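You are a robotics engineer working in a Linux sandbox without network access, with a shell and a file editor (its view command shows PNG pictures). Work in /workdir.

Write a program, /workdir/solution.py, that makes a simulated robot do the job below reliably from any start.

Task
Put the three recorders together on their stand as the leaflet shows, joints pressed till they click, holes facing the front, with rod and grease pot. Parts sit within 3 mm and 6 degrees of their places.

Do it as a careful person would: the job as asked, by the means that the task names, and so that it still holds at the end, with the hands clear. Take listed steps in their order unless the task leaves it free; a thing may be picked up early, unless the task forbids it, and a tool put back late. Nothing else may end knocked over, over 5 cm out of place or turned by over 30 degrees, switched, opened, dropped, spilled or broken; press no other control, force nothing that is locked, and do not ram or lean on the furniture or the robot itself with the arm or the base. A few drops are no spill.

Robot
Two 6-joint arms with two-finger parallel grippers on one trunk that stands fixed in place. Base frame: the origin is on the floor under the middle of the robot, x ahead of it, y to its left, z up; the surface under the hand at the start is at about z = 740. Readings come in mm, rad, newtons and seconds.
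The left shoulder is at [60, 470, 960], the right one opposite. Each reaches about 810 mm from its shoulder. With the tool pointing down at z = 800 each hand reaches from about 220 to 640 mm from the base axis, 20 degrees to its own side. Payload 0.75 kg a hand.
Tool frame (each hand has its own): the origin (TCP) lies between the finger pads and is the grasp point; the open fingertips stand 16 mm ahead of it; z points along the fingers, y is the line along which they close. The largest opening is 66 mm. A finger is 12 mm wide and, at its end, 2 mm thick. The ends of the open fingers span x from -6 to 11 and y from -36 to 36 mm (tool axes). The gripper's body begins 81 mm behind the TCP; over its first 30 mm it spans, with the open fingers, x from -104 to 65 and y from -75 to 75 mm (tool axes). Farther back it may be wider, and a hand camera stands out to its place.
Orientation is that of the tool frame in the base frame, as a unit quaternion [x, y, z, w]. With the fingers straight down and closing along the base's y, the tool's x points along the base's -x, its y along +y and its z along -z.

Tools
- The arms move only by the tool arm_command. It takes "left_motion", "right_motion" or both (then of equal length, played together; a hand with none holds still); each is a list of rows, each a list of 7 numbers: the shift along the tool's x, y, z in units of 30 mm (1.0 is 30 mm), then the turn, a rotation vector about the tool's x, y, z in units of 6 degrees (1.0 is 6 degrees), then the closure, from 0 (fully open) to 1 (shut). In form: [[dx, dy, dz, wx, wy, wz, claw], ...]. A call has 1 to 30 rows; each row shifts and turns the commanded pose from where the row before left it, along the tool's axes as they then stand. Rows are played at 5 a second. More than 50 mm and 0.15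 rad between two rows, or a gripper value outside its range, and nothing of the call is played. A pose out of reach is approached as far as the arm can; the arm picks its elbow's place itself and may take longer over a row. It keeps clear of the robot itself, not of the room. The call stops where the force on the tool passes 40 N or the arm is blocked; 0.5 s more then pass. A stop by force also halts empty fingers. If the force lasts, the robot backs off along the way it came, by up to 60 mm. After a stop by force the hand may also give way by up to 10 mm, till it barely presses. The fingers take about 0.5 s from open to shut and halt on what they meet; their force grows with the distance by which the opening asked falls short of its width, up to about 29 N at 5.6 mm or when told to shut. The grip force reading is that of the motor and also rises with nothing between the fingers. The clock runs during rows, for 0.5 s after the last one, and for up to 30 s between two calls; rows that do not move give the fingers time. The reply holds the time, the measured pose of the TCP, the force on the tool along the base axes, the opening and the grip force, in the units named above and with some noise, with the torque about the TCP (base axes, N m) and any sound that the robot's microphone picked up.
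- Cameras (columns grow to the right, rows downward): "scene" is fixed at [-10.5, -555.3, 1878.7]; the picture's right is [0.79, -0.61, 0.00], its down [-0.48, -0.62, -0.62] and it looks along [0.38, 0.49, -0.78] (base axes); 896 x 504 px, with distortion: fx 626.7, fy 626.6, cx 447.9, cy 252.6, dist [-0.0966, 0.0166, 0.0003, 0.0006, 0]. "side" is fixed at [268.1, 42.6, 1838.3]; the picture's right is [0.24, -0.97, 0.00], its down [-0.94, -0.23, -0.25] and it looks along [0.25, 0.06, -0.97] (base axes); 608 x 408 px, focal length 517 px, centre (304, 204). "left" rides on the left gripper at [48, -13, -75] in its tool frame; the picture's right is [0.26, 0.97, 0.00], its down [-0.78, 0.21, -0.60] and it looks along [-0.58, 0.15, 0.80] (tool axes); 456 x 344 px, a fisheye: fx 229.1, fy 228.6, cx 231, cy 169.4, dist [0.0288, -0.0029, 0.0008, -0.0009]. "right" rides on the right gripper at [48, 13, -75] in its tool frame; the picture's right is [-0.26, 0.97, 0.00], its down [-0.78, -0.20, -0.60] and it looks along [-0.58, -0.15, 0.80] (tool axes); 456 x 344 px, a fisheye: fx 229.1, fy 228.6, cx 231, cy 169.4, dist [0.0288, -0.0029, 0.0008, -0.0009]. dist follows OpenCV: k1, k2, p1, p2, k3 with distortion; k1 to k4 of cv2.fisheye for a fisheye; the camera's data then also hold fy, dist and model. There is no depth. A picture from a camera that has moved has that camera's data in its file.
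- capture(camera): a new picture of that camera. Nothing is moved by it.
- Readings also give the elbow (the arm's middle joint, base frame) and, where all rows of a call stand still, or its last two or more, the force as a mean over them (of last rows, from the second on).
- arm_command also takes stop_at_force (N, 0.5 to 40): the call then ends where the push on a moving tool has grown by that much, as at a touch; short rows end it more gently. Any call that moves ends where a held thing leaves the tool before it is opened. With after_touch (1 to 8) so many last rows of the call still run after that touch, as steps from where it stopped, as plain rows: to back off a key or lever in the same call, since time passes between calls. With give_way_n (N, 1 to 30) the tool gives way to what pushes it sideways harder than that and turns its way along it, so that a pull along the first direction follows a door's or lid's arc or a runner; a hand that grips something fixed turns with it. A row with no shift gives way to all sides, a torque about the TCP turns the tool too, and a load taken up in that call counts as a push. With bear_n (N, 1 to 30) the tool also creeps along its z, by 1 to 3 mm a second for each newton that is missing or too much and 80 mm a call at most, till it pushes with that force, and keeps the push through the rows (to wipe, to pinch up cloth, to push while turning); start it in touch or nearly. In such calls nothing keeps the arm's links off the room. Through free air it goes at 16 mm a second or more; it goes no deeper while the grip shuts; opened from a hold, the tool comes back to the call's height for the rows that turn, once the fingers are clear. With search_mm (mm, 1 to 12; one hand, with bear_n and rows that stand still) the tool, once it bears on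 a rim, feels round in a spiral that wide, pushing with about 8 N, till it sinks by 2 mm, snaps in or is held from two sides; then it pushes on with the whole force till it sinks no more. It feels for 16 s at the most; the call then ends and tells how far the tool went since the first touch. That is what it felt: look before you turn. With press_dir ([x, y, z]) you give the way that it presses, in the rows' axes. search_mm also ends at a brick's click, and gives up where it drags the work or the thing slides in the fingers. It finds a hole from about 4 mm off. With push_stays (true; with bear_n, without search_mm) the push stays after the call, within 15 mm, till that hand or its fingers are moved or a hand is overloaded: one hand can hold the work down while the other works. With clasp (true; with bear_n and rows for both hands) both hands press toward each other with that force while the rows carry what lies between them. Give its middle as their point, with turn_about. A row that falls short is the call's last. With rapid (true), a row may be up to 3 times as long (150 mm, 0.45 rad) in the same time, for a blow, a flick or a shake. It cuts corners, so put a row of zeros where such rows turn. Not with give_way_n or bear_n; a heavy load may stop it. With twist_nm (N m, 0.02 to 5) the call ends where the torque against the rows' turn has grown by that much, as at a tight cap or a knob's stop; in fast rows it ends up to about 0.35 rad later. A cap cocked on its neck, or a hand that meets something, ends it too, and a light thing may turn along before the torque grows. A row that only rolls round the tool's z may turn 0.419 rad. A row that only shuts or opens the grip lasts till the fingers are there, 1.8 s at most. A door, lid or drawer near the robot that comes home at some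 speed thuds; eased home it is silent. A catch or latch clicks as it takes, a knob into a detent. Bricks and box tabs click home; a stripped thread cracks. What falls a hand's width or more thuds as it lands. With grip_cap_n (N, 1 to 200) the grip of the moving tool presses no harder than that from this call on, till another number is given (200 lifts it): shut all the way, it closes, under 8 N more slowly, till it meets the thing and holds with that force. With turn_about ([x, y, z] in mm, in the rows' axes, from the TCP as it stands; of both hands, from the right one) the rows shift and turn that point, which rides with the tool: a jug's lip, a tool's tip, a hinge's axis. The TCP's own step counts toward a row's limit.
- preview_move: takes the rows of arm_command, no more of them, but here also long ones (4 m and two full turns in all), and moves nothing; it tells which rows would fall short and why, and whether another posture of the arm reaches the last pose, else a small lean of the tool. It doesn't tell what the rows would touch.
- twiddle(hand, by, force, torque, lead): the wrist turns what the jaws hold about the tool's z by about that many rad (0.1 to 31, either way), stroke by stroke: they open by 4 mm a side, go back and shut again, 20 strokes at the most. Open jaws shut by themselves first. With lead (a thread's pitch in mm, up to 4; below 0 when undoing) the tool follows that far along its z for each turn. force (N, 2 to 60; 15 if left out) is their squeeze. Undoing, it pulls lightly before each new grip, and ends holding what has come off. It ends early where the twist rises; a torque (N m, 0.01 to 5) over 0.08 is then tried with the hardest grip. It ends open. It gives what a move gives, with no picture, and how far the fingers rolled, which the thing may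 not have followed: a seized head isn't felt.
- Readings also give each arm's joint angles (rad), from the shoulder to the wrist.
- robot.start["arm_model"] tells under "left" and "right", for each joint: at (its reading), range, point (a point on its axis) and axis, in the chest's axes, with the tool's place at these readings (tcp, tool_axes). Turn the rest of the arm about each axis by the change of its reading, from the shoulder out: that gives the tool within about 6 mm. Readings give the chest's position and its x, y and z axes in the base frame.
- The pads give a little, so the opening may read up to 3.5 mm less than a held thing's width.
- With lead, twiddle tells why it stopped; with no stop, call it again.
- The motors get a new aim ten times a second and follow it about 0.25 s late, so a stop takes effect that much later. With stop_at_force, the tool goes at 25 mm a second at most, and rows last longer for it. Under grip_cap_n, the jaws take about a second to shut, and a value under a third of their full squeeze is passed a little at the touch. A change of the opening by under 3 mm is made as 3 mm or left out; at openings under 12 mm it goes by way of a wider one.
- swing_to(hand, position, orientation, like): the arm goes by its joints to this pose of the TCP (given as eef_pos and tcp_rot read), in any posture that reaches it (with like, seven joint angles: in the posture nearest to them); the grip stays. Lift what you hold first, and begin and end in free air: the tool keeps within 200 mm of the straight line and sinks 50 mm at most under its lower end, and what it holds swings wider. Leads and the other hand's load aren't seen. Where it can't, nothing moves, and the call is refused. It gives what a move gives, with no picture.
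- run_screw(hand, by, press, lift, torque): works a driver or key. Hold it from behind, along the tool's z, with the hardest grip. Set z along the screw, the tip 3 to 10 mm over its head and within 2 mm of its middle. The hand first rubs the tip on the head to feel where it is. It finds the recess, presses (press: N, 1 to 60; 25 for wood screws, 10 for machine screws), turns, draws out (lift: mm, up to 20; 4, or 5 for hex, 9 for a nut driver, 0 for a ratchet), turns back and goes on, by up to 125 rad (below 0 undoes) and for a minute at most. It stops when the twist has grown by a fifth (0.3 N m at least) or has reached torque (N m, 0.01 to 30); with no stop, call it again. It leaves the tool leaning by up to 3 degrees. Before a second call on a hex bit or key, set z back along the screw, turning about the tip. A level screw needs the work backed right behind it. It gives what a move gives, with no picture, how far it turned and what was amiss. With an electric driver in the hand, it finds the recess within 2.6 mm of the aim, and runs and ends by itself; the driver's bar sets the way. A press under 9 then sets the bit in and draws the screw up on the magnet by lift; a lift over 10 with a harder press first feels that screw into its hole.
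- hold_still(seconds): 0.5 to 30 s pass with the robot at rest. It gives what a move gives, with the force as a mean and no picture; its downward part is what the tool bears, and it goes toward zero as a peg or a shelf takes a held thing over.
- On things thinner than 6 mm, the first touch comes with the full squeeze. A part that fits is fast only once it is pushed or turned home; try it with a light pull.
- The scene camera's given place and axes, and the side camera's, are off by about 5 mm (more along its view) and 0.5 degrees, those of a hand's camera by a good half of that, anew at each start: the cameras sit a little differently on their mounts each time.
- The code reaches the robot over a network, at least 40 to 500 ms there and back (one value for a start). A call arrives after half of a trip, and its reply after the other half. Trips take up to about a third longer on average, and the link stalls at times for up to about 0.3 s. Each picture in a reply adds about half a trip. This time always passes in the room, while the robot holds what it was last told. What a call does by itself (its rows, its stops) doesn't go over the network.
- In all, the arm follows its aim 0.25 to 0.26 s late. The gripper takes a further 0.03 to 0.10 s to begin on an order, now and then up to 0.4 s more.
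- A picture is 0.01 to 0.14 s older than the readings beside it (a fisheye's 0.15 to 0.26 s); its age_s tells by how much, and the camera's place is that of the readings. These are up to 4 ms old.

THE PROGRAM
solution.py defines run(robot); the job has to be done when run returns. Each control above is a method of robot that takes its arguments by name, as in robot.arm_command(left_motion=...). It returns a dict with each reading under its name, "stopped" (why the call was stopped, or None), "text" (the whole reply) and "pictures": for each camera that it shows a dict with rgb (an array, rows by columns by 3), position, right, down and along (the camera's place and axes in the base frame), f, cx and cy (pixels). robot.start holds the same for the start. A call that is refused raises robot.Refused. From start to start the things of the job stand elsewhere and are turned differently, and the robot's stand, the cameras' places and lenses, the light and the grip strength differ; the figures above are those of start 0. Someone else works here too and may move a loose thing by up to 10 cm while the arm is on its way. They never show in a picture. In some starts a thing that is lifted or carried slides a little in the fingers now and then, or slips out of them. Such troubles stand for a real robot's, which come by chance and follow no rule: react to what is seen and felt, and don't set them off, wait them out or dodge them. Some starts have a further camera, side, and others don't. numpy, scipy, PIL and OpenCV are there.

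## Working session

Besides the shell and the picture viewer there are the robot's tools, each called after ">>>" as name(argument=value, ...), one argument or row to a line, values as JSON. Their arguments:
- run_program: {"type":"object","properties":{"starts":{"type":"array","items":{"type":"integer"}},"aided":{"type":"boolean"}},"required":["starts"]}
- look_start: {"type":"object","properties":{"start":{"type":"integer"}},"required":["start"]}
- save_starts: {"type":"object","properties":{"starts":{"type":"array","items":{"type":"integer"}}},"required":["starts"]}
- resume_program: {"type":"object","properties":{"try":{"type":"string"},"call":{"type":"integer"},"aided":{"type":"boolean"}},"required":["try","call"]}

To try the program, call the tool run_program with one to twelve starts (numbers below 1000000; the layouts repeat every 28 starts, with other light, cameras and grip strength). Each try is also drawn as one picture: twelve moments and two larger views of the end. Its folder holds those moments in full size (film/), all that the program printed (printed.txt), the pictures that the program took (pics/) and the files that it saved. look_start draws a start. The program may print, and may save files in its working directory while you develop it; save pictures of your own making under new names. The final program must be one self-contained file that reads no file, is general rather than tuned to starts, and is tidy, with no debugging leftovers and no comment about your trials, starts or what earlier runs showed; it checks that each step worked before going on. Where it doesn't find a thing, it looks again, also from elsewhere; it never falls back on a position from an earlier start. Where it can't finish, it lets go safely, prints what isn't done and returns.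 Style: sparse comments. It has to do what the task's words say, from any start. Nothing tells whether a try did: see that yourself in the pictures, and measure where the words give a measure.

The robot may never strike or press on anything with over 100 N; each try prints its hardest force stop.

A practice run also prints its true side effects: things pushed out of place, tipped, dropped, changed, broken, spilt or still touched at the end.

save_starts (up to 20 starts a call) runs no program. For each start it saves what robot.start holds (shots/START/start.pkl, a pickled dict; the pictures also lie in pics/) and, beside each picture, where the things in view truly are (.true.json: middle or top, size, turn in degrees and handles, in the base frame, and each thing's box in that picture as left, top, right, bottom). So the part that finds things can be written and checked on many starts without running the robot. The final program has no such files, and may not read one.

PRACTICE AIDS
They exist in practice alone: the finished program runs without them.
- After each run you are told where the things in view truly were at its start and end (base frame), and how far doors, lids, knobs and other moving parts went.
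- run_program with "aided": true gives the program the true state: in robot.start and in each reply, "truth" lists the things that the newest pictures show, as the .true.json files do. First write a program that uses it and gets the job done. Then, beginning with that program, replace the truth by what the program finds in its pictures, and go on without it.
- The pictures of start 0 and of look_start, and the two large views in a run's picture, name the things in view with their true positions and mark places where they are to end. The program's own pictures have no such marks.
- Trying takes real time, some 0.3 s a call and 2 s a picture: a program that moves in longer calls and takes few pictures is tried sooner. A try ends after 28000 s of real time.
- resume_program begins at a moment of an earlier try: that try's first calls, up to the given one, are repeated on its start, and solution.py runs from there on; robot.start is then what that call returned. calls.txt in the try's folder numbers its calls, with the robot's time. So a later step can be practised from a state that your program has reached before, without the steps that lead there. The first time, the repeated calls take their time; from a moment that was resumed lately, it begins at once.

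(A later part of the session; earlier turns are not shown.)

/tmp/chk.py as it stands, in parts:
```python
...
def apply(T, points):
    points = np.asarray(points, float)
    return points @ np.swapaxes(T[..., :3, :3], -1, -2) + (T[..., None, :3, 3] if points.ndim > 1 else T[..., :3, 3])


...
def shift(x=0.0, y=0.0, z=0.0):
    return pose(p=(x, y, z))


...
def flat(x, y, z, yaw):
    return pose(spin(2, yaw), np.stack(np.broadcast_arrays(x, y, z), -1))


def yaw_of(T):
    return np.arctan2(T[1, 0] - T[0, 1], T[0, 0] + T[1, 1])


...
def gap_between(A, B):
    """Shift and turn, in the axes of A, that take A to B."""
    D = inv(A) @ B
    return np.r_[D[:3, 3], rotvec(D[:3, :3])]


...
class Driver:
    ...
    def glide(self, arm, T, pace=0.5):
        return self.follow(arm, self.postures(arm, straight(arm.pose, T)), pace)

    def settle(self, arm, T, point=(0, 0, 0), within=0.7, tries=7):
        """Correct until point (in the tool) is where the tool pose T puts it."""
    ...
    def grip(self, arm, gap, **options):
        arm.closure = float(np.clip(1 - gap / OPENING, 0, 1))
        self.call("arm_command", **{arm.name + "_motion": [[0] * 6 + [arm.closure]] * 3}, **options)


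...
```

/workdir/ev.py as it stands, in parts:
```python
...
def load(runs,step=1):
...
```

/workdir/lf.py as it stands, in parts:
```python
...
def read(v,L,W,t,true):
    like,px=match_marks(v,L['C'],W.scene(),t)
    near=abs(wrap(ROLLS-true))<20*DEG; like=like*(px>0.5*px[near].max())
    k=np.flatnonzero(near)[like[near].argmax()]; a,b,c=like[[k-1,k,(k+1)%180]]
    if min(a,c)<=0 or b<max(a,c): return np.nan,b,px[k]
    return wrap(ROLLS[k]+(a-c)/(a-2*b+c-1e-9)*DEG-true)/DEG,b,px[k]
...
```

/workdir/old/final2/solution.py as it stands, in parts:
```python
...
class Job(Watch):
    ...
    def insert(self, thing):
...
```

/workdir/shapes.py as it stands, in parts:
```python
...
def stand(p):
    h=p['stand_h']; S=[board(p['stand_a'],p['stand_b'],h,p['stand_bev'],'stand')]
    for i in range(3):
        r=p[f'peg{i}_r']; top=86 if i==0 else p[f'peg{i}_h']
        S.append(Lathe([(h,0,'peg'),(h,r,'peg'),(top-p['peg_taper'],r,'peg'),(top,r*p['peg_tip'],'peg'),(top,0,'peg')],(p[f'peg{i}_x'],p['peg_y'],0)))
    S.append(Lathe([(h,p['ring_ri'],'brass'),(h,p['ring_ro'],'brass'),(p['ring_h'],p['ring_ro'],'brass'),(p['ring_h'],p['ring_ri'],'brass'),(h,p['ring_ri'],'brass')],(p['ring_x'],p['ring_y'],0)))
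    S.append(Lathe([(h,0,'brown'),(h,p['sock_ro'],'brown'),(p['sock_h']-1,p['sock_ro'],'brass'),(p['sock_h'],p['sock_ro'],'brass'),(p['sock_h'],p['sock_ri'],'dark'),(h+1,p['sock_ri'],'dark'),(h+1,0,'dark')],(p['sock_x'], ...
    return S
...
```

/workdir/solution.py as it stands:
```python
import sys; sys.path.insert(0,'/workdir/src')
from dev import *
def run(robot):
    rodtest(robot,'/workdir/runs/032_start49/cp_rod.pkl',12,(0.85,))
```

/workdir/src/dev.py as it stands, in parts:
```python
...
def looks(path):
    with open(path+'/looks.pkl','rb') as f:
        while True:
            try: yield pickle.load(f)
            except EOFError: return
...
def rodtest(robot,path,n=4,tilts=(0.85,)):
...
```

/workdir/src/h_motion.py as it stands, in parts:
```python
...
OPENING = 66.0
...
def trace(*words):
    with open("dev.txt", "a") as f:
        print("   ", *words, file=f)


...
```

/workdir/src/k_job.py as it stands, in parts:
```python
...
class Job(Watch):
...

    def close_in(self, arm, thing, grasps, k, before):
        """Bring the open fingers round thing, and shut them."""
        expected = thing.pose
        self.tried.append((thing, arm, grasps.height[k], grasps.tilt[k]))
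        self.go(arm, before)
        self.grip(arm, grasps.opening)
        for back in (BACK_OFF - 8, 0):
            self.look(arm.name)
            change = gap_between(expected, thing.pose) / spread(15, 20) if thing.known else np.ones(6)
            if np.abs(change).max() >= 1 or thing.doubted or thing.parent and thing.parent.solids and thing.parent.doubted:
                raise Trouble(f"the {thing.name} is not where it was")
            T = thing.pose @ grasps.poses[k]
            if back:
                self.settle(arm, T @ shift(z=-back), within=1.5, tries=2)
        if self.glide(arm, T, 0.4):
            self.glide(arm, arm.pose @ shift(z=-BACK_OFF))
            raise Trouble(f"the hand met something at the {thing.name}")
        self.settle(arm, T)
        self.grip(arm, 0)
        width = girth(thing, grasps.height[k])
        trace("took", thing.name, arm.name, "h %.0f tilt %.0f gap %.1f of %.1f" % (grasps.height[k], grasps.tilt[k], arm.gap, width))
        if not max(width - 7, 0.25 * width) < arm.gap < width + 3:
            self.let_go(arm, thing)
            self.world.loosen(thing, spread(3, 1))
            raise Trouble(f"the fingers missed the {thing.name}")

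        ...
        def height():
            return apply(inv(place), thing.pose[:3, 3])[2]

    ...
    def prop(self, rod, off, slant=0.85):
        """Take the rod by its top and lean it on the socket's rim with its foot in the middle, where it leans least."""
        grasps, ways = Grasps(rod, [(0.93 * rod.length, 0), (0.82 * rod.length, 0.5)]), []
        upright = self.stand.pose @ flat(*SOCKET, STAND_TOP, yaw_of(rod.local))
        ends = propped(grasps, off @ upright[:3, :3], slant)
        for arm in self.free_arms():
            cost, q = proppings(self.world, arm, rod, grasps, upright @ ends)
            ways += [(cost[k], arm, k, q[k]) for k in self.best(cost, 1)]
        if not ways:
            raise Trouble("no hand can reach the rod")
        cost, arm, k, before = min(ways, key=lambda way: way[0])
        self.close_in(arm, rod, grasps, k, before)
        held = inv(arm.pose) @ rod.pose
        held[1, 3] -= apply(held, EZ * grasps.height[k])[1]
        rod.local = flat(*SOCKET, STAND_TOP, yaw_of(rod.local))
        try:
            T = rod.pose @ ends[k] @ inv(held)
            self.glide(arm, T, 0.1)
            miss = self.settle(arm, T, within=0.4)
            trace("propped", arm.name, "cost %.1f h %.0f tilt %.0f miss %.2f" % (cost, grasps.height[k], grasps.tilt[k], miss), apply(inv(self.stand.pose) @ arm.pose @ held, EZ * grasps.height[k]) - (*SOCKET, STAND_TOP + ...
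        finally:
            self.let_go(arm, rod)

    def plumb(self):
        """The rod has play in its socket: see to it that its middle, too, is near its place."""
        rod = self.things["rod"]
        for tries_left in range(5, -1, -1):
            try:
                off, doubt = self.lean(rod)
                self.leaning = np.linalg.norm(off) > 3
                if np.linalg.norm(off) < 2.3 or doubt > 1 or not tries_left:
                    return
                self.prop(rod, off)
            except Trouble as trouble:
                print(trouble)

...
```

>>> resume_program(
  try="032_start49",
  call=593,
  aided=true,
)

```text
start 49: the program ran to its end; ended at 1671 s after 319 calls; force stops 0; side effects: none; picture: runs/042_start49/film.png
truly, at the start (base frame, mm): recorder stand middle [501.0, 156.0, 783.0], turned 30.0 degrees; brown foot joint middle [361.0, -323.0, 792.0], turned 110.0 degrees; cream foot joint middle [426.0, 578.0, 776.0], turned -106.0 degrees; black foot joint middle [598.0, -223.0, 767.0], turned -55.0 degrees; cleaning rod middle [426.0, -211.0, 772.0], turned -96.0 degrees; cork grease pot middle [505.0, 529.0, 750.0], turned -80.0 degrees; brown middle joint middle [438.0, -102.0, 772.0], turned -96.0 degrees; brown head joint middle [439.0, 458.0, 772.0], turned -94.0 degrees; cream middle joint middle [432.0, -157.0, 772.0], turned -96.0 degrees; cream head joint middle [429.0, 323.0, 772.0], turned -94.0 degrees; black middle joint middle [443.0, -48.0, 772.0], turned -96.0 degrees; black head joint middle [434.0, 388.0, 772.0], turned -94.0 degrees; long felted rest middle [438.0, -126.0, 756.0], turned -96.0 degrees; short felted rest middle [434.0, 390.0, 755.0], turned -94.0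 degrees
truly, at the end (base frame, mm): recorder stand middle [478.0, 186.0, 783.0], turned 51.0 degrees; brown foot joint middle [422.0, 118.0, 816.0], turned 50.0 degrees; cream foot joint middle [467.0, 174.0, 800.0], turned 53.0 degrees; black foot joint middle [506.0, 222.0, 791.0], turned -70.0 degrees; cleaning rod middle [518.0, 281.0, 876.0], turned 67.0 degrees; cork grease pot middle [558.0, 248.0, 774.0], turned 117.0 degrees; brown middle joint middle [422.0, 118.0, 967.0], turned 50.0 degrees; brown head joint middle [439.0, 458.0, 772.0], turned -95.0 degrees; cream middle joint middle [467.0, 174.0, 904.0], turned 53.0 degrees; cream head joint middle [427.0, 324.0, 772.0], turned -95.0 degrees; black middle joint middle [506.0, 222.0, 869.0], turned -69.0 degrees; black head joint middle [433.0, 389.0, 772.0], turned -95.0 degrees; short felted rest middle [433.0, 391.0, 755.0], turned -95.0 degrees; long felted rest middle [438.0, -128.0, 756.0], turned -96.0 degrees; recorder leaflet middle [778.0, 117.0, 873.0], turned -92.0 degrees
  lean 3.0 +- 0.27 [-0.5  3. ] TRUE off [-1.1  3.3] tilt 2 z 876.0 call 597
  lean 3.1 +- 0.29 [-3.1 -0.2] TRUE off [-3.1 -0.1] tilt 2 z 876.0 call 621
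  lean 3.8 +- 0.33 [0.4 3.8] TRUE off [-3.2  0.7] tilt 2 z 876.0 call 653
  lean 4.0 +- 0.34 [ 0.1 -4. ] TRUE off [ 0.1 -3.2] tilt 2 z 876.0 call 680
  lean 0.0 +- 3.00 [-0. -0.] TRUE off [-1.8  1.9] tilt 2 z 876.0 call 710
  lean 2.6 +- 0.25 [-2.6 -0.3] TRUE off [-2.4 -2.5] tilt 2 z 876.0 call 733
  lean 3.9 +- 0.22 [-1.5  3.6] TRUE off [-1.8  3.2] tilt 2 z 876.0 call 757
  lean 2.6 +- 0.22 [2.  1.7] TRUE off [2.3 1.3] tilt 2 z 876.0 call 782
  lean 3.2 +- 0.28 [ 3.2 -0.1] TRUE off [ 2.8 -0.9] tilt 2 z 876.0 call 808
  lean 3.1 +- 0.26 [ 3.1 -0.1] TRUE off [ 2.8 -0.9] tilt 2 z 876.0 call 834
  lean 3.2 +- 0.21 [2.3 2.2] TRUE off [2.3 1.3] tilt 2 z 876.0 call 860
  lean 3.4 +- 0.26 [ 2.7 -2. ] TRUE off [ 2.  -1.5] tilt 2 z 876.0 call 882
  lean 3.1 +- 0.21 [-3.1 -0.5] TRUE off [-3.5  0.5] tilt 2 z 876.0 call 912
```

```bash
cd /workdir; grep -h "propped\|STOP\|SHORT\|!! " runs/$(ls -t runs | head -1)/dev.txt | cut -c1-170
```

```text
    !!   lean 3.0 +- 0.27 [-0.5  3. ] TRUE off [-1.1  3.3] tilt 2 z 876.0 call 597
    propped left cost 0.1 h 209 tilt 0 miss 1.13 [2.39 3.23 2.24]
    !!   lean 3.1 +- 0.29 [-3.1 -0.2] TRUE off [-3.1 -0.1] tilt 2 z 876.0 call 621
    propped left cost 0.2 h 209 tilt 0 miss 0.60 [-2.8   0.02  1.81]
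    !!   lean 3.8 +- 0.33 [0.4 3.8] TRUE off [-3.2  0.7] tilt 2 z 876.0 call 653
    propped left cost 0.0 h 209 tilt 0 miss 0.92 [3.12 2.26 2.44]
    !!   lean 4.0 +- 0.34 [ 0.1 -4. ] TRUE off [ 0.1 -3.2] tilt 2 z 876.0 call 680
    propped left cost 0.1 h 209 tilt 0 miss 0.59 [-2.54 -1.24  2.3 ]
    !!   lean 0.0 +- 3.00 [-0. -0.] TRUE off [-1.8  1.9] tilt 2 z 876.0 call 710
    propped left cost 0.3 h 209 tilt 15 miss 0.67 [-3.36 -0.84  2.24]
    !!   lean 2.6 +- 0.25 [-2.6 -0.3] TRUE off [-2.4 -2.5] tilt 2 z 876.0 call 733
    propped left cost 0.3 h 209 tilt 0 miss 0.95 [-2.    1.57  2.26]
    !!   lean 3.9 +- 0.22 [-1.5  3.6] TRUE off [-1.8  3.2] tilt 2 z 876.0 call 757
    propped left cost 0.1 h 209 tilt 0 miss 0.43 [2.29 1.96 1.93]
    !!   lean 2.6 +- 0.22 [2.  1.7] TRUE off [2.3 1.3] tilt 2 z 876.0 call 782
    propped left cost 0.2 h 209 tilt 0 miss 1.04 [ 3.08 -1.96  2.66]
    !!   lean 3.2 +- 0.28 [ 3.2 -0.1] TRUE off [ 2.8 -0.9] tilt 2 z 876.0 call 808
    propped left cost 0.2 h 209 tilt 0 miss 0.76 [ 3.09 -1.24  1.4 ]
    SHORT ["left hand out of reach, approached as far as the arm can: row 1 (row 1: the arm can't take that pose from this posture; short by 0.0 mm and 0.07 rad)"]
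    !!   lean 3.1 +- 0.26 [ 3.1 -0.1] TRUE off [ 2.8 -0.9] tilt 2 z 876.0 call 834
    propped left cost 0.1 h 209 tilt 0 miss 1.13 [2.96 1.04 2.52]
    SHORT ["left hand out of reach, approached as far as the arm can: row 1 (row 1: the arm can't take that pose from this posture; short by 0.0 mm and 0.07 rad)"]
    !!   lean 3.2 +- 0.21 [2.3 2.2] TRUE off [2.3 1.3] tilt 2 z 876.0 call 860
    propped left cost 0.2 h 209 tilt 0 miss 1.17 [ 2.09 -0.68  2.19]
    SHORT ["left hand out of reach, approached as far as the arm can: row 1 (row 1: the arm can't take that pose from this posture; short by 0.0 mm and 0.07 rad)"]
    !!   lean 3.4 +- 0.26 [ 2.7 -2. ] TRUE off [ 2.  -1.5] tilt 2 z 876.0 call 882
    propped left cost 0.3 h 209 tilt 0 miss 0.78 [1.6  2.05 2.5 ]
    SHORT ["left hand out of reach, approached as far as the arm can: row 1 (row 1: the arm can't take that pose from this posture; short by 0.0 mm and 0.087 rad)"]
    !!   lean 3.1 +- 0.21 [-3.1 -0.5] TRUE off [-3.5  0.5] tilt 2 z 876.0 call 912
```

```bash
cd /workdir; cp old/final2/solution.py solution.py; python3 - <<'E'
import sys; sys.path.insert(0,'/workdir/src')
from dev import *
last=None
for l in looks('runs/042_start49'):
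    s=l['truth'].get('stand')
    if s and (s['centre'],s['yaw'])!=last: last=(s['centre'],s['yaw']); print(l['n'],l['camera'],last)
L=pickle.load(open('runs/042_start49/log.pkl','rb'))['log']
for i,(name,kw,r) in enumerate(L[4:66],598):
    print(i,name,len(kw.get('left_motion',[])),np.round(r['left_eef_pos'],1),r['left_force'],r['left_moment'],r['left_finger_gap'],r.get('heard') or '',r['stopped'] or '')
E
```

```text
595 left ([502.0, 156.0, 783.0], 30.0)
645 left ([496.0, 173.0, 783.0], 39.0)
702 left ([482.0, 184.0, 783.0], 48.0)
731 left ([477.0, 186.0, 783.0], 51.0)
880 left ([478.0, 186.0, 783.0], 51.0)
598 arm_command 25 [522.4 236.  983.6] [0.2, 0.2, 0.7] [0.0, 0.03, -0.02] 65.5  
599 arm_command 3 [522.2 236.9 982.8] [0.8, 0.3, 1.8] [0.01, -0.04, -0.01] 26.6  Traceback (most recent call last):
  File "<stdin>", line 9, in <module>
KeyError: 'left_eef_pos'
```

```bash
cd /workdir; python3 - <<'E'
import sys; sys.path.insert(0,'/workdir/src')
from dev import *
L=pickle.load(open('runs/042_start49/log.pkl','rb'))['log']
for i,(name,kw,r) in enumerate(L,594):
    if 600<=i<=616 or 624<=i<=646 or 682<=i<=703:
        if name=='capture': print(i,name); continue
        print(i,name[:3],len(kw.get('left_motion',[])),np.round(r['left_eef_pos'],1),r['left_force'],r['left_moment'],r['left_finger_gap'],r.get('heard') or '',r['stopped'] or '')
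E
```

```text
600 capture
601 arm 1 [527.4 233.  980.8] [-1.9, 1.2, 0.2] [0.0, -0.07, 0.01] 26.6  
602 capture
603 arm 5 [563.8 224.1 982.8] [-2.1, 1.6, 1.0] [-0.04, -0.06, 0.04] 26.6  
604 arm 1 [565.3 225.9 983.7] [2.2, -1.4, -1.5] [-0.01, 0.11, 0.01] 26.6  
605 arm 1 [563.9 226.9 982.5] [3.2, -1.4, -2.3] [-0.04, 0.09, 0.04] 26.6  
606 arm 3 [563.7 226.9 982.8] [2.3, -1.3, -0.4] [-0.08, -0.2, 0.05] 10.1  
607 arm 8 [565.5 221.3 983.5] [-0.9, -1.0, -0.3] [-0.25, -0.03, 0.03] 10.1  
608 arm 1 [566.2 220.4 985.5] [-0.9, -2.1, -1.8] [-0.47, 0.22, 0.02] 10.1  
609 arm 1 [566.3 220.5 986.5] [1.2, -3.4, -2.0] [-0.52, 0.17, 0.01] 10.4  
610 arm 1 [566.9 223.  985.8] [1.0, -4.2, 0.3] [-0.65, 0.0, -0.04] 10.4  
611 arm 1 [567.1 222.7 985. ] [0.4, -4.2, 0.4] [-0.68, 0.07, 0.06] 10.4  
612 arm 1 [567.7 225.6 985.1] [-0.7, -3.3, 0.7] [-0.65, 0.22, -0.03] 10.8  
613 arm 3 [572.  234.2 984.7] [0.6, -1.8, 0.2] [-0.08, -0.01, 0.04] 26.3  
614 arm 5 [530.8 247.3 986. ] [2.8, -1.4, -2.5] [0.04, 0.08, -0.04] 25.9  
615 arm 3 [530.6 247.9 986.8] [2.7, -1.6, -1.6] [0.0, 0.07, -0.01] 65.9  
616 arm 9 [525.1 258.2 941.9] [-1.8, 1.0, 0.2] [0.0, -0.01, 0.05] 65.9  
624 arm 14 [533.2 256.8 979. ] [0.9, 0.5, 0.5] [0.07, 0.04, 0.01] 65.9  
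625 arm 3 [533.2 257.  978.4] [0.4, -0.3, 1.0] [0.02, 0.01, 0.06] 25.9  
626 capture
627 arm 1 [534.5 245.5 977.2] [-2.1, 1.0, 0.5] [0.02, -0.05, -0.09] 25.9  
628 arm 1 [538.4 248.4 977.9] [-2.0, -0.2, 0.9] [0.01, 0.06, 0.05] 25.9  
629 capture
630 arm 5 [556.9 217.8 978.6] [-2.7, 1.6, 1.5] [-0.01, -0.06, -0.06] 25.9  
631 arm 1 [557.9 218.  977.1] [-2.2, 0.6, 1.5] [0.08, 0.05, -0.01] 25.9  
632 arm 1 [557.6 215.2 977.9] [-0.5, 0.2, -1.5] [0.03, 0.03, 0.11] 25.9  
633 arm 1 [557.6 216.8 977. ] [2.1, -0.6, -1.7] [-0.03, -0.04, 0.0] 25.9  
634 arm 3 [558.2 217.7 977.9] [2.8, -0.8, -0.1] [-0.09, -0.07, -0.09] 9.7  
635 arm 9 [562.2 221.8 981.2] [2.0, 0.4, -2.5] [0.11, -0.16, -0.08] 9.7  
636 arm 1 [562.  221.7 981.6] [3.7, 0.8, 1.7] [0.31, -0.41, 0.04] 10.1  
637 arm 1 [561.4 221.8 981.3] [4.3, 1.8, 0.9] [0.39, -0.48, 0.07] 10.1  
638 arm 1 [561.1 221.8 981.2] [4.0, 2.0, 2.3] [0.33, -0.66, -0.06] 10.1  
639 arm 1 [561.8 222.4 980.8] [4.5, 2.1, 1.6] [0.36, -0.64, -0.02] 10.4  
640 arm 1 [560.2 219.6 979.7] [1.8, 2.5, 1.7] [0.34, -0.6, -0.04] 10.8  
641 arm 3 [554.6 209.6 977.7] [-0.8, 1.4, 0.9] [0.02, -0.03, -0.01] 27.0  
642 arm 5 [531.  247.5 979.3] [5.8, -0.7, -2.2] [0.04, 0.01, 0.05] 27.0  
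643 arm 3 [526.8 243.  978.4] [3.4, -2.0, -1.6] [0.06, 0.03, 0.05] 65.9  
644 arm 9 [523.1 279.9 917.5] [-3.8, -0.4, -0.4] [-0.11, 0.01, -0.02] 65.9  
645 capture
646 arm 25 [603.1 281.4 915.9] [0.7, 0.7, 0.7] [-0.05, -0.05, 0.08] 65.9  
682 swi 0 [ 537.7  295.8 1015.6] [2.0, -1.8, 0.3] [0.06, 0.07, -0.01] 65.5  
683 arm 7 [515.9 265.8 982.4] [0.3, 0.4, 0.7] [0.04, 0.03, -0.02] 65.5  
684 arm 3 [515.8 266.2 981.7] [0.8, -0.5, 1.0] [0.0, 0.08, 0.04] 26.6  
685 capture
686 arm 1 [519.2 261.5 981.4] [-2.4, 0.8, 0.6] [-0.05, -0.04, -0.03] 26.6  
687 arm 1 [522.1 260.8 983. ] [-3.3, 1.2, 1.4] [-0.04, -0.03, 0.03] 26.6  
688 capture
689 arm 5 [553.4 242.8 981.2] [-2.6, 1.7, -0.2] [0.03, -0.09, -0.07] 26.6  
690 arm 1 [553.4 242.1 980.8] [-2.5, 1.3, 1.1] [0.03, 0.01, -0.06] 26.6  
691 arm 3 [553.7 241.7 980.5] [-4.0, 2.8, 2.0] [0.05, 0.22, 0.0] 9.7  
692 arm 8 [548.  247.7 981.5] [1.9, -0.3, -0.9] [0.23, -0.03, 0.01] 9.7  
693 arm 1 [548.3 248.7 982.2] [4.1, 0.6, -3.1] [0.36, -0.17, 0.0] 9.7  
694 arm 1 [547.8 248.3 982.7] [4.0, 0.6, -1.9] [0.5, -0.19, 0.01] 9.7  
695 arm 1 [547.2 247.8 982.7] [2.7, 2.1, -2.2] [0.45, -0.43, -0.01] 10.1  
696 arm 1 [547.1 247.  983.3] [0.9, 3.7, -1.8] [0.6, -0.28, -0.01] 10.1  
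697 arm 1 [546.7 244.8 983. ] [0.6, 4.4, 1.2] [0.56, -0.39, -0.06] 10.4  
698 arm 3 [542.4 235.8 983.1] [1.2, 2.8, 0.3] [0.02, -0.06, -0.03] 26.6  
699 arm 5 [506.5 262.3 984.5] [6.1, 1.1, -2.5] [0.01, 0.03, 0.04] 27.0  
700 arm 3 [501.6 254.1 986. ] [1.6, -1.1, -1.2] [0.03, 0.1, 0.06] 65.9  
701 arm 20 [531.3 304.5 892.4] [1.1, 0.2, 1.0] [0.0, 0.01, 0.07] 65.9  
702 capture
703 arm 0 [530.5 304.6 891. ] [-0.3, 0.9, 1.4] [0.03, 0.03, 0.06] 65.9  
```

```bash
cd /workdir; python3 - <<'E'
p='src/k_job.py'; s=open(p).read()
s=s.replace('''    def close_in(self, arm, thing, grasps, k, before):
        """Bring the open fingers round thing, and shut them."""
''','''    def surround(self, arm, thing, grasps, k, before):
        """Bring the open fingers round thing."""
''')
s=s.replace('''        self.settle(arm, T)
        self.grip(arm, 0)
        width =''','''        self.settle(arm, T)

    def close_in(self, arm, thing, grasps, k, before):
        self.surround(arm, thing, grasps, k, before)
        self.grip(arm, 0)
        width =''')
a=s.index('        self.close_in(arm, rod, grasps, k, before)'); b=s.index('    def plumb(self):')
s=s[:a]+'''        self.surround(arm, rod, grasps, k, before)
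        held = inv(arm.pose) @ rod.pose
        held[1, 3] -= apply(held, EZ * grasps.height[k])[1]
        rod.local = flat(*SOCKET, STAND_TOP, yaw_of(rod.local))
        try:
            self.grip(arm, 0, grip_cap_n=2)
            T = rod.pose @ ends[k] @ inv(held)
            self.glide(arm, T, 0.1)
            miss = self.settle(arm, T, within=0.6, tries=3)
            trace("propped", arm.name, "cost %.1f h %.0f tilt %.0f miss %.2f" % (cost, grasps.height[k], grasps.tilt[k], miss), apply(inv(self.stand.pose) @ arm.pose @ held, EZ * grasps.height[k]) - (*SOCKET, STAND_TOP + grasps.height[k]),
                  arm.gap, self.reply[arm.name + "_grasp_force"], self.reply[arm.name + "_moment"])
        finally:
            was = arm.pose
            self.grip(arm, grasps.opening)
            trace("sprang", gap_between(was, arm.pose)[:3])
            self.glide(arm, arm.pose @ shift(z=-BACK_OFF), 0.5)
            self.grip(arm, OPENING, grip_cap_n=200)

'''+s[b:]
open(p,'w').write(s)
E
cat > solution.py <<'E'
import sys; sys.path.insert(0,'/workdir/src')
from dev import *
def run(robot):
    rodtest(robot,'/workdir/runs/032_start49/cp_rod.pkl',10,(0.85,))
E
python3 -c "import solution"
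```

```text
(no output)
```

>>> resume_program(
  try="032_start49",
  call=593,
  aided=true,
)

```text
start 49: the program ran to its end; ended at 1558 s after 232 calls; force stops 0; side effects: none; picture: runs/043_start49/film.png
truly, at the start (base frame, mm): recorder stand middle [501.0, 156.0, 783.0], turned 30.0 degrees; brown foot joint middle [361.0, -323.0, 792.0], turned 110.0 degrees; cream foot joint middle [426.0, 578.0, 776.0], turned -106.0 degrees; black foot joint middle [598.0, -223.0, 767.0], turned -55.0 degrees; cleaning rod middle [426.0, -211.0, 772.0], turned -96.0 degrees; cork grease pot middle [505.0, 529.0, 750.0], turned -80.0 degrees; brown middle joint middle [438.0, -102.0, 772.0], turned -96.0 degrees; brown head joint middle [439.0, 458.0, 772.0], turned -94.0 degrees; cream middle joint middle [432.0, -157.0, 772.0], turned -96.0 degrees; cream head joint middle [429.0, 323.0, 772.0], turned -94.0 degrees; black middle joint middle [443.0, -48.0, 772.0], turned -96.0 degrees; black head joint middle [434.0, 388.0, 772.0], turned -94.0 degrees; long felted rest middle [438.0, -126.0, 756.0], turned -96.0 degrees; short felted rest middle [434.0, 390.0, 755.0], turned -94.0 degrees
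truly, at the end (base frame, mm): recorder stand middle [502.0, 156.0, 783.0], turned 30.0 degrees; brown foot joint middle [426.0, 112.0, 816.0], turned 30.0 degrees; cream foot joint middle [488.0, 148.0, 800.0], turned 31.0 degrees; black foot joint middle [542.0, 180.0, 791.0], turned -92.0 degrees; cleaning rod middle [573.0, 232.0, 876.0], turned 56.0 degrees; cork grease pot middle [598.0, 184.0, 774.0], turned 95.0 degrees; brown middle joint middle [425.0, 112.0, 967.0], turned 30.0 degrees; brown head joint middle [439.0, 458.0, 772.0], turned -94.0 degrees; cream middle joint middle [488.0, 148.0, 904.0], turned 31.0 degrees; cream head joint middle [429.0, 323.0, 772.0], turned -94.0 degrees; black middle joint middle [542.0, 180.0, 869.0], turned -91.0 degrees; black head joint middle [434.0, 388.0, 772.0], turned -94.0 degrees; short felted rest middle [434.0, 390.0, 755.0], turned -94.0 degrees; recorder leaflet middle [778.0, 117.0, 873.0], turned -92.0 degrees; long felted rest middle [438.0, -128.0, 756.0], turned -96.0 degrees
  lean 3.1 +- 0.27 [-0.5  3. ] TRUE off [-1.1  3.3] tilt 2 z 876.0 call 597
  lean 2.6 +- 0.29 [-2.6  0.2] TRUE off [-3.1 -0.1] tilt 2 z 877.0 call 617
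  lean 3.1 +- 0.26 [-3.1 -0.4] TRUE off [-3.1 -0.1] tilt 2 z 876.0 call 640
  lean 3.2 +- 0.31 [-3.2 -0.1] TRUE off [-3.1 -0.1] tilt 2 z 876.0 call 662
  lean 3.0 +- 0.24 [-3.  0.] TRUE off [-4.   0.4] tilt 2 z 876.0 call 689
  lean 3.4 +- 0.22 [-3.3 -1. ] TRUE off [-3.6 -1. ] tilt 2 z 876.0 call 715
  lean 3.3 +- 0.31 [-3.1 -1. ] TRUE off [-3.6 -1. ] tilt 2 z 876.0 call 738
  lean 3.4 +- 0.25 [-2.7 -2. ] TRUE off [-2.8 -1.5] tilt 2 z 876.0 call 761
  lean 2.2 +- 0.24 [-1.4 -1.7] TRUE off [-1.9 -2. ] tilt 1 z 877.0 call 783
  lean 3.0 +- 0.24 [-3.   0.5] TRUE off [-4.   0.4] tilt 2 z 876.0 call 805
  lean 2.9 +- 0.22 [-2.5  1.5] TRUE off [-3.   2.1] tilt 2 z 876.0 call 825
```

```bash
cd /workdir; cp old/final2/solution.py solution.py; grep -h "propped\|sprang\|STOP\|SHORT\|!! " runs/$(ls -t runs | head -1)/dev.txt | cut -c1-170
```

```text
    !!   lean 3.1 +- 0.27 [-0.5  3. ] TRUE off [-1.1  3.3] tilt 2 z 876.0 call 597
    propped left cost 0.1 h 209 tilt 0 miss 0.48 [1.91 2.03 1.79] 11.5 3.3 [-0.08, -0.09, -0.01]
    sprang [-0.47  0.68  0.91]
    !!   lean 2.6 +- 0.29 [-2.6  0.2] TRUE off [-3.1 -0.1] tilt 2 z 877.0 call 617
    propped left cost 0.2 h 209 tilt 0 miss 0.80 [-2.67 -0.28  2.58] 10.8 15.2 [0.15, -0.27, -0.04]
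    sprang [ 1.38 -8.73  4.82]
    !!   lean 3.1 +- 0.26 [-3.1 -0.4] TRUE off [-3.1 -0.1] tilt 2 z 876.0 call 640
    propped left cost 0.3 h 209 tilt 0 miss 2.57 [-2.53 -0.91  4.13] 10.8 15.0 [0.28, -0.25, 0.06]
    sprang [-0.33  8.1   3.6 ]
    !!   lean 3.2 +- 0.31 [-3.2 -0.1] TRUE off [-3.1 -0.1] tilt 2 z 876.0 call 662
    propped left cost 0.2 h 209 tilt 0 miss 1.76 [-3.61 -0.8   3.51] 11.2 4.1 [0.06, -0.01, 0.06]
    sprang [-0.12 -0.07  0.43]
    !!   lean 3.0 +- 0.24 [-3.  0.] TRUE off [-4.   0.4] tilt 2 z 876.0 call 689
    propped left cost 0.1 h 209 tilt 0 miss 1.33 [-2.31 -2.85  3.11] 11.2 4.6 [0.06, -0.04, -0.01]
    sprang [ 0.73 -2.46 -1.28]
    !!   lean 3.4 +- 0.22 [-3.3 -1. ] TRUE off [-3.6 -1. ] tilt 2 z 876.0 call 715
    propped left cost 0.0 h 209 tilt 0 miss 0.88 [-2.81 -2.26  2.56] 11.2 2.9 [0.12, 0.02, 0.05]
    sprang [-0.27 -1.18 -0.18]
    !!   lean 3.3 +- 0.31 [-3.1 -1. ] TRUE off [-3.6 -1. ] tilt 2 z 876.0 call 738
    propped left cost 0.0 h 209 tilt 0 miss 1.56 [-2.48 -2.14  3.34] 11.2 3.3 [0.02, -0.09, -0.02]
    sprang [ 1.96 -1.61 -0.27]
    !!   lean 3.4 +- 0.25 [-2.7 -2. ] TRUE off [-2.8 -1.5] tilt 2 z 876.0 call 761
    propped left cost 0.1 h 209 tilt 0 miss 0.61 [-1.61 -2.32  1.66] 11.5 3.9 [0.06, -0.09, -0.01]
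    sprang [-1.26 -1.19 -0.05]
    !!   lean 2.2 +- 0.24 [-1.4 -1.7] TRUE off [-1.9 -2. ] tilt 1 z 877.0 call 783
    propped left cost 0.1 h 209 tilt 0 miss 0.21 [-2.95 -0.9   1.94] 11.2 4.0 [0.03, -0.12, -0.03]
    sprang [ 0.92 -2.85  0.98]
    !!   lean 3.0 +- 0.24 [-3.   0.5] TRUE off [-4.   0.4] tilt 2 z 876.0 call 805
    propped left cost 0.2 h 209 tilt 0 miss 1.30 [-3.    1.25  2.88] 10.8 13.0 [0.16, -0.25, 0.06]
    sprang [ 0.45 -4.82  4.45]
    !!   lean 2.9 +- 0.22 [-2.5  1.5] TRUE off [-3.   2.1] tilt 2 z 876.0 call 825
```

```bash
cd /workdir && md5sum solution.py old/final2/solution.py && ls src old old/final2 && wc -l src/*.py solution.py && diff -r old/final2/src src -x __pycache__ | head -400
```

```text
a710629e8308e8dac07a5121c862e980  solution.py
a710629e8308e8dac07a5121c862e980  old/final2/solution.py
old:
armfit.py
ba.py
dump.py
final1
final2
j_job_draft.py
mont.py
off.py
shapes.py
solution.py
src0
src1
src2
src3
src4
src5
t.py

old/final2:
solution.py
src

src:
__pycache__
a_geom.py
b_kin.py
c_solid.py
d_parts.py
dev.py
e_world.py
f_find.py
g_room.py
h_motion.py
i_plan.py
j_watch.py
k_job.py
   148 src/a_geom.py
    75 src/b_kin.py
   267 src/c_solid.py
   139 src/d_parts.py
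   149 src/dev.py
   265 src/e_world.py
   190 src/f_find.py
   142 src/g_room.py
   210 src/h_motion.py
   193 src/i_plan.py
   355 src/j_watch.py
   615 src/k_job.py
  2494 solution.py
  5242 total
diff -r -x __pycache__ old/final2/src/dev.py src/dev.py
129a130,149
> def rodtruth(J):
>     T=J.robot.truth; r=T['rod']; s=T['stand']
>     return 'TRUE off %s tilt %s z %s'%(np.round((spin(2,-s['yaw']*DEG)@(np.array(r['centre'])-s['centre']))[:2]-SOCKET,1),r['tilt'],r['centre'][2])
> def topple(J):
>     rod=J.things['rod']; grasps=Grasps(rod,[(0.93*rod.length,0),(0.82*rod.length,0.3)])
>     _,arm,_,k,before=J.choose_turn([rod],{rod:grasps},0)
>     J.close_in(arm,rod,grasps,k,before)
>     T=moved(arm.pose,heading(J.rng.uniform(0,6.3))*5.5); J.glide(arm,T,0.1); J.settle(arm,T,tries=2)
>     J.seated(rod,True); J.let_go(arm,rod)
> def rodtest(robot,path,n=4,tilts=(0.85,)):
>     J=resume(robot,path); rod=J.things['rod']
>     try:
>         for k in range(n+1):
>             try:
>                 off,doubt=J.lean(rod); d=np.linalg.norm(off)
>                 tprint('  lean %.1f +- %.2f'%(d,doubt),np.round((off@J.stand.pose[:3,:3])[:2],1),rodtruth(J),'call',J.base+J.robot.n)
>                 if k<n: t=tilts[k%len(tilts)]; trace('prop',t); J.prop(rod,off,t)
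>             except Trouble as e: tprint(e)
>     except Exception: traceback.print_exc(file=sys.stdout)
>     finally: J.robot.save()
diff -r -x __pycache__ old/final2/src/i_plan.py src/i_plan.py
176a177,193
> 
> 
> def propped(grasps, lean, slant):
>     """For each grasp of the rod, a pose for it against its seat: just lifted, its top aside along the way that the fingers
>     close, and its foot swung further that way than the socket allows, so that it bears lightly on the rim."""
>     aside = grasps.poses[:, :3, 1] * np.where(grasps.poses[:, :3, 1] @ lean < 0, -1, 1)[:, None]
>     top = np.outer(grasps.height, EZ)
>     swing = Rotation.from_rotvec(np.cross(aside, EZ) * 2.5 * DEG).as_matrix()
>     return pose(swing, top + 2 * EZ + aside * grasps.height[:, None] * np.tan(slant * DEG)) @ pose(p=-top)
> 
> 
> def proppings(world, arm, rod, grasps, places):
>     """Rate the grasps by which the arm can take the rod and bring it to the place that goes with each."""
>     ajar, wide = (Room(world, arm, gap, skip=[rod], alone=True) for gap in (grasps.opening, OPENING))
>     start, end, back = rod.pose @ grasps.poses, places @ grasps.poses, shift(z=-BACK_OFF)
>     cost, q = rate(arm.chain, [(start @ back, wide, 4), (start, ajar, 4), (end, ajar, 4), (end @ back, wide, 4)])
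>     return cost + grasps.cost, q[0]
diff -r -x __pycache__ old/final2/src/k_job.py src/k_job.py
18c18
<         self.facing, self.handicap = dict.fromkeys(SIZES, 0.0), 0.0
---
>         self.facing, self.handicap, self.leaning = dict.fromkeys(SIZES, 0.0), 0.0, False
101,102c101,102
<     def close_in(self, arm, thing, grasps, k, before):
<         """Bring the open fingers round thing, and shut them."""
---
>     def surround(self, arm, thing, grasps, k, before):
>         """Bring the open fingers round thing."""
118a119,121
> 
>     def close_in(self, arm, thing, grasps, k, before):
>         self.surround(arm, thing, grasps, k, before)
267,277c270,271
<         """Have the free hand look at point, where thing is about to meet base."""
<         arm = self.other(thing.parent)
<         prior = self.world.doubt(thing, base, pose(p=point))[:2, :2]
<         cost, q, C = viewpoints(self.world, arm, point, (110, 330), (5, 45), 22, self.rng, 2000, above=(0, 22))
<         if not len(q):
<             return
<         sight = point - C[:, :3, 3]
<         distance = np.linalg.norm(sight, axis=1)
<         across = unit(np.cross(sight, EZ))[:, :2] / (0.15 + distance / 500)[:, None]
<         left = np.trace(np.linalg.inv(np.linalg.inv(prior) + across[:, :, None] * across[:, None]), axis1=1, axis2=2)
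<         score = 6 * np.sqrt(left / np.trace(prior)) + 0.3 * cost + distance / 150 + 0.3 * np.abs(q - arm.q).max(1)
---
>         """Have a free hand look at point from the side that tells most about how thing stands to base."""
>         prior, views = self.world.doubt(thing, base, pose(p=point))[:2, :2], []
279,281c273,283
<         order = np.argsort(score)[:40]
<         score = [score[k] - 5 * in_sight(self.world, arm, q[k], points, thing.radius + 12).mean() for k in order]
<         self.peek([(arm, q[k]) for k in order[np.argsort(score)]])
---
>         for arm in self.free_arms():
>             cost, q, C = viewpoints(self.world, arm, point, (110, 330), (5, 45), 22, self.rng, 2000, above=(0, 22))
>             if not len(q):
>                 continue
>             sight = point - C[:, :3, 3]
>             distance = np.linalg.norm(sight, axis=1)
>             across = unit(np.cross(sight, EZ))[:, :2] / (0.15 + distance / 500)[:, None]
>             left = np.trace(np.linalg.inv(np.linalg.inv(prior) + across[:, :, None] * across[:, None]), axis1=1, axis2=2)
>             score = 6 * np.sqrt(left / np.trace(prior)) + 0.3 * cost + distance / 150 + 0.3 * np.abs(q - arm.q).max(1)
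>             views += [(score[k] - 5 * in_sight(self.world, arm, q[k], points, thing.radius + 12).mean(), arm, q[k]) for k in np.argsort(score)[:40]]
>         self.peek([(arm, q) for _, arm, q in sorted(views, key=lambda view: view[0])])
490a493,544
> 
>     def lean(self, rod):
>         """Where the rod's middle stands from the axis of its socket, and the doubt in that."""
>         self.world.loosen(rod, spread((0.5, 0.5, 0), (1.5, 1.5, 0)))
>         for _ in range(5):
>             self.observe(rod, self.stand, rod.middle)
>             doubt = np.sqrt(np.linalg.eigvalsh(self.world.doubt(rod, self.stand, pose(p=rod.middle))[:2, :2])[1])
>             if doubt < 0.4:
>                 break
>         return (rod.middle - apply(self.seat(rod)[1], rod.centre)) * (1, 1, 0), doubt
> 
>     def prop(self, rod, off, slant=0.85):
>         """Take the rod by its top and lean it on the socket's rim with its foot in the middle, where it leans least."""
>         grasps, ways = Grasps(rod, [(0.93 * rod.length, 0), (0.82 * rod.length, 0.5)]), []
>         upright = self.stand.pose @ flat(*SOCKET, STAND_TOP, yaw_of(rod.local))
>         ends = propped(grasps, off @ upright[:3, :3], slant)
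>         for arm in self.free_arms():
>             cost, q = proppings(self.world, arm, rod, grasps, upright @ ends)
>             ways += [(cost[k], arm, k, q[k]) for k in self.best(cost, 1)]
>         if not ways:
>             raise Trouble("no hand can reach the rod")
>         cost, arm, k, before = min(ways, key=lambda way: way[0])
>         self.surround(arm, rod, grasps, k, before)
>         held = inv(arm.pose) @ rod.pose
>         held[1, 3] -= apply(held, EZ * grasps.height[k])[1]
>         rod.local = flat(*SOCKET, STAND_TOP, yaw_of(rod.local))
>         try:
>             self.grip(arm, 0, grip_cap_n=2)
>             T = rod.pose @ ends[k] @ inv(held)
>             self.glide(arm, T, 0.1)
>             miss = self.settle(arm, T, within=0.6, tries=3)
>             trace("propped", arm.name, "cost %.1f h %.0f tilt %.0f miss %.2f" % (cost, grasps.height[k], grasps.tilt[k], miss), apply(inv(self.stand.pose) @ arm.pose @ held, EZ * grasps.height[k]) - (*SOCKET, STAND_TOP + grasps.height[k]),
>                   arm.gap, self.reply[arm.name + "_grasp_force"], self.reply[arm.name + "_moment"])
>         finally:
>             was = arm.pose
>             self.grip(arm, grasps.opening)
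>             trace("sprang", gap_between(was, arm.pose)[:3])
>             self.glide(arm, arm.pose @ shift(z=-BACK_OFF), 0.5)
>             self.grip(arm, OPENING, grip_cap_n=200)
> 
>     def plumb(self):
>         """The rod has play in its socket: see to it that its middle, too, is near its place."""
>         rod = self.things["rod"]
>         for tries_left in range(5, -1, -1):
>             try:
>                 off, doubt = self.lean(rod)
>                 self.leaning = np.linalg.norm(off) > 3
>                 if np.linalg.norm(off) < 2.3 or doubt > 1 or not tries_left:
>                     return
>                 self.prop(rod, off)
>             except Trouble as trouble:
>                 print(trouble)
```

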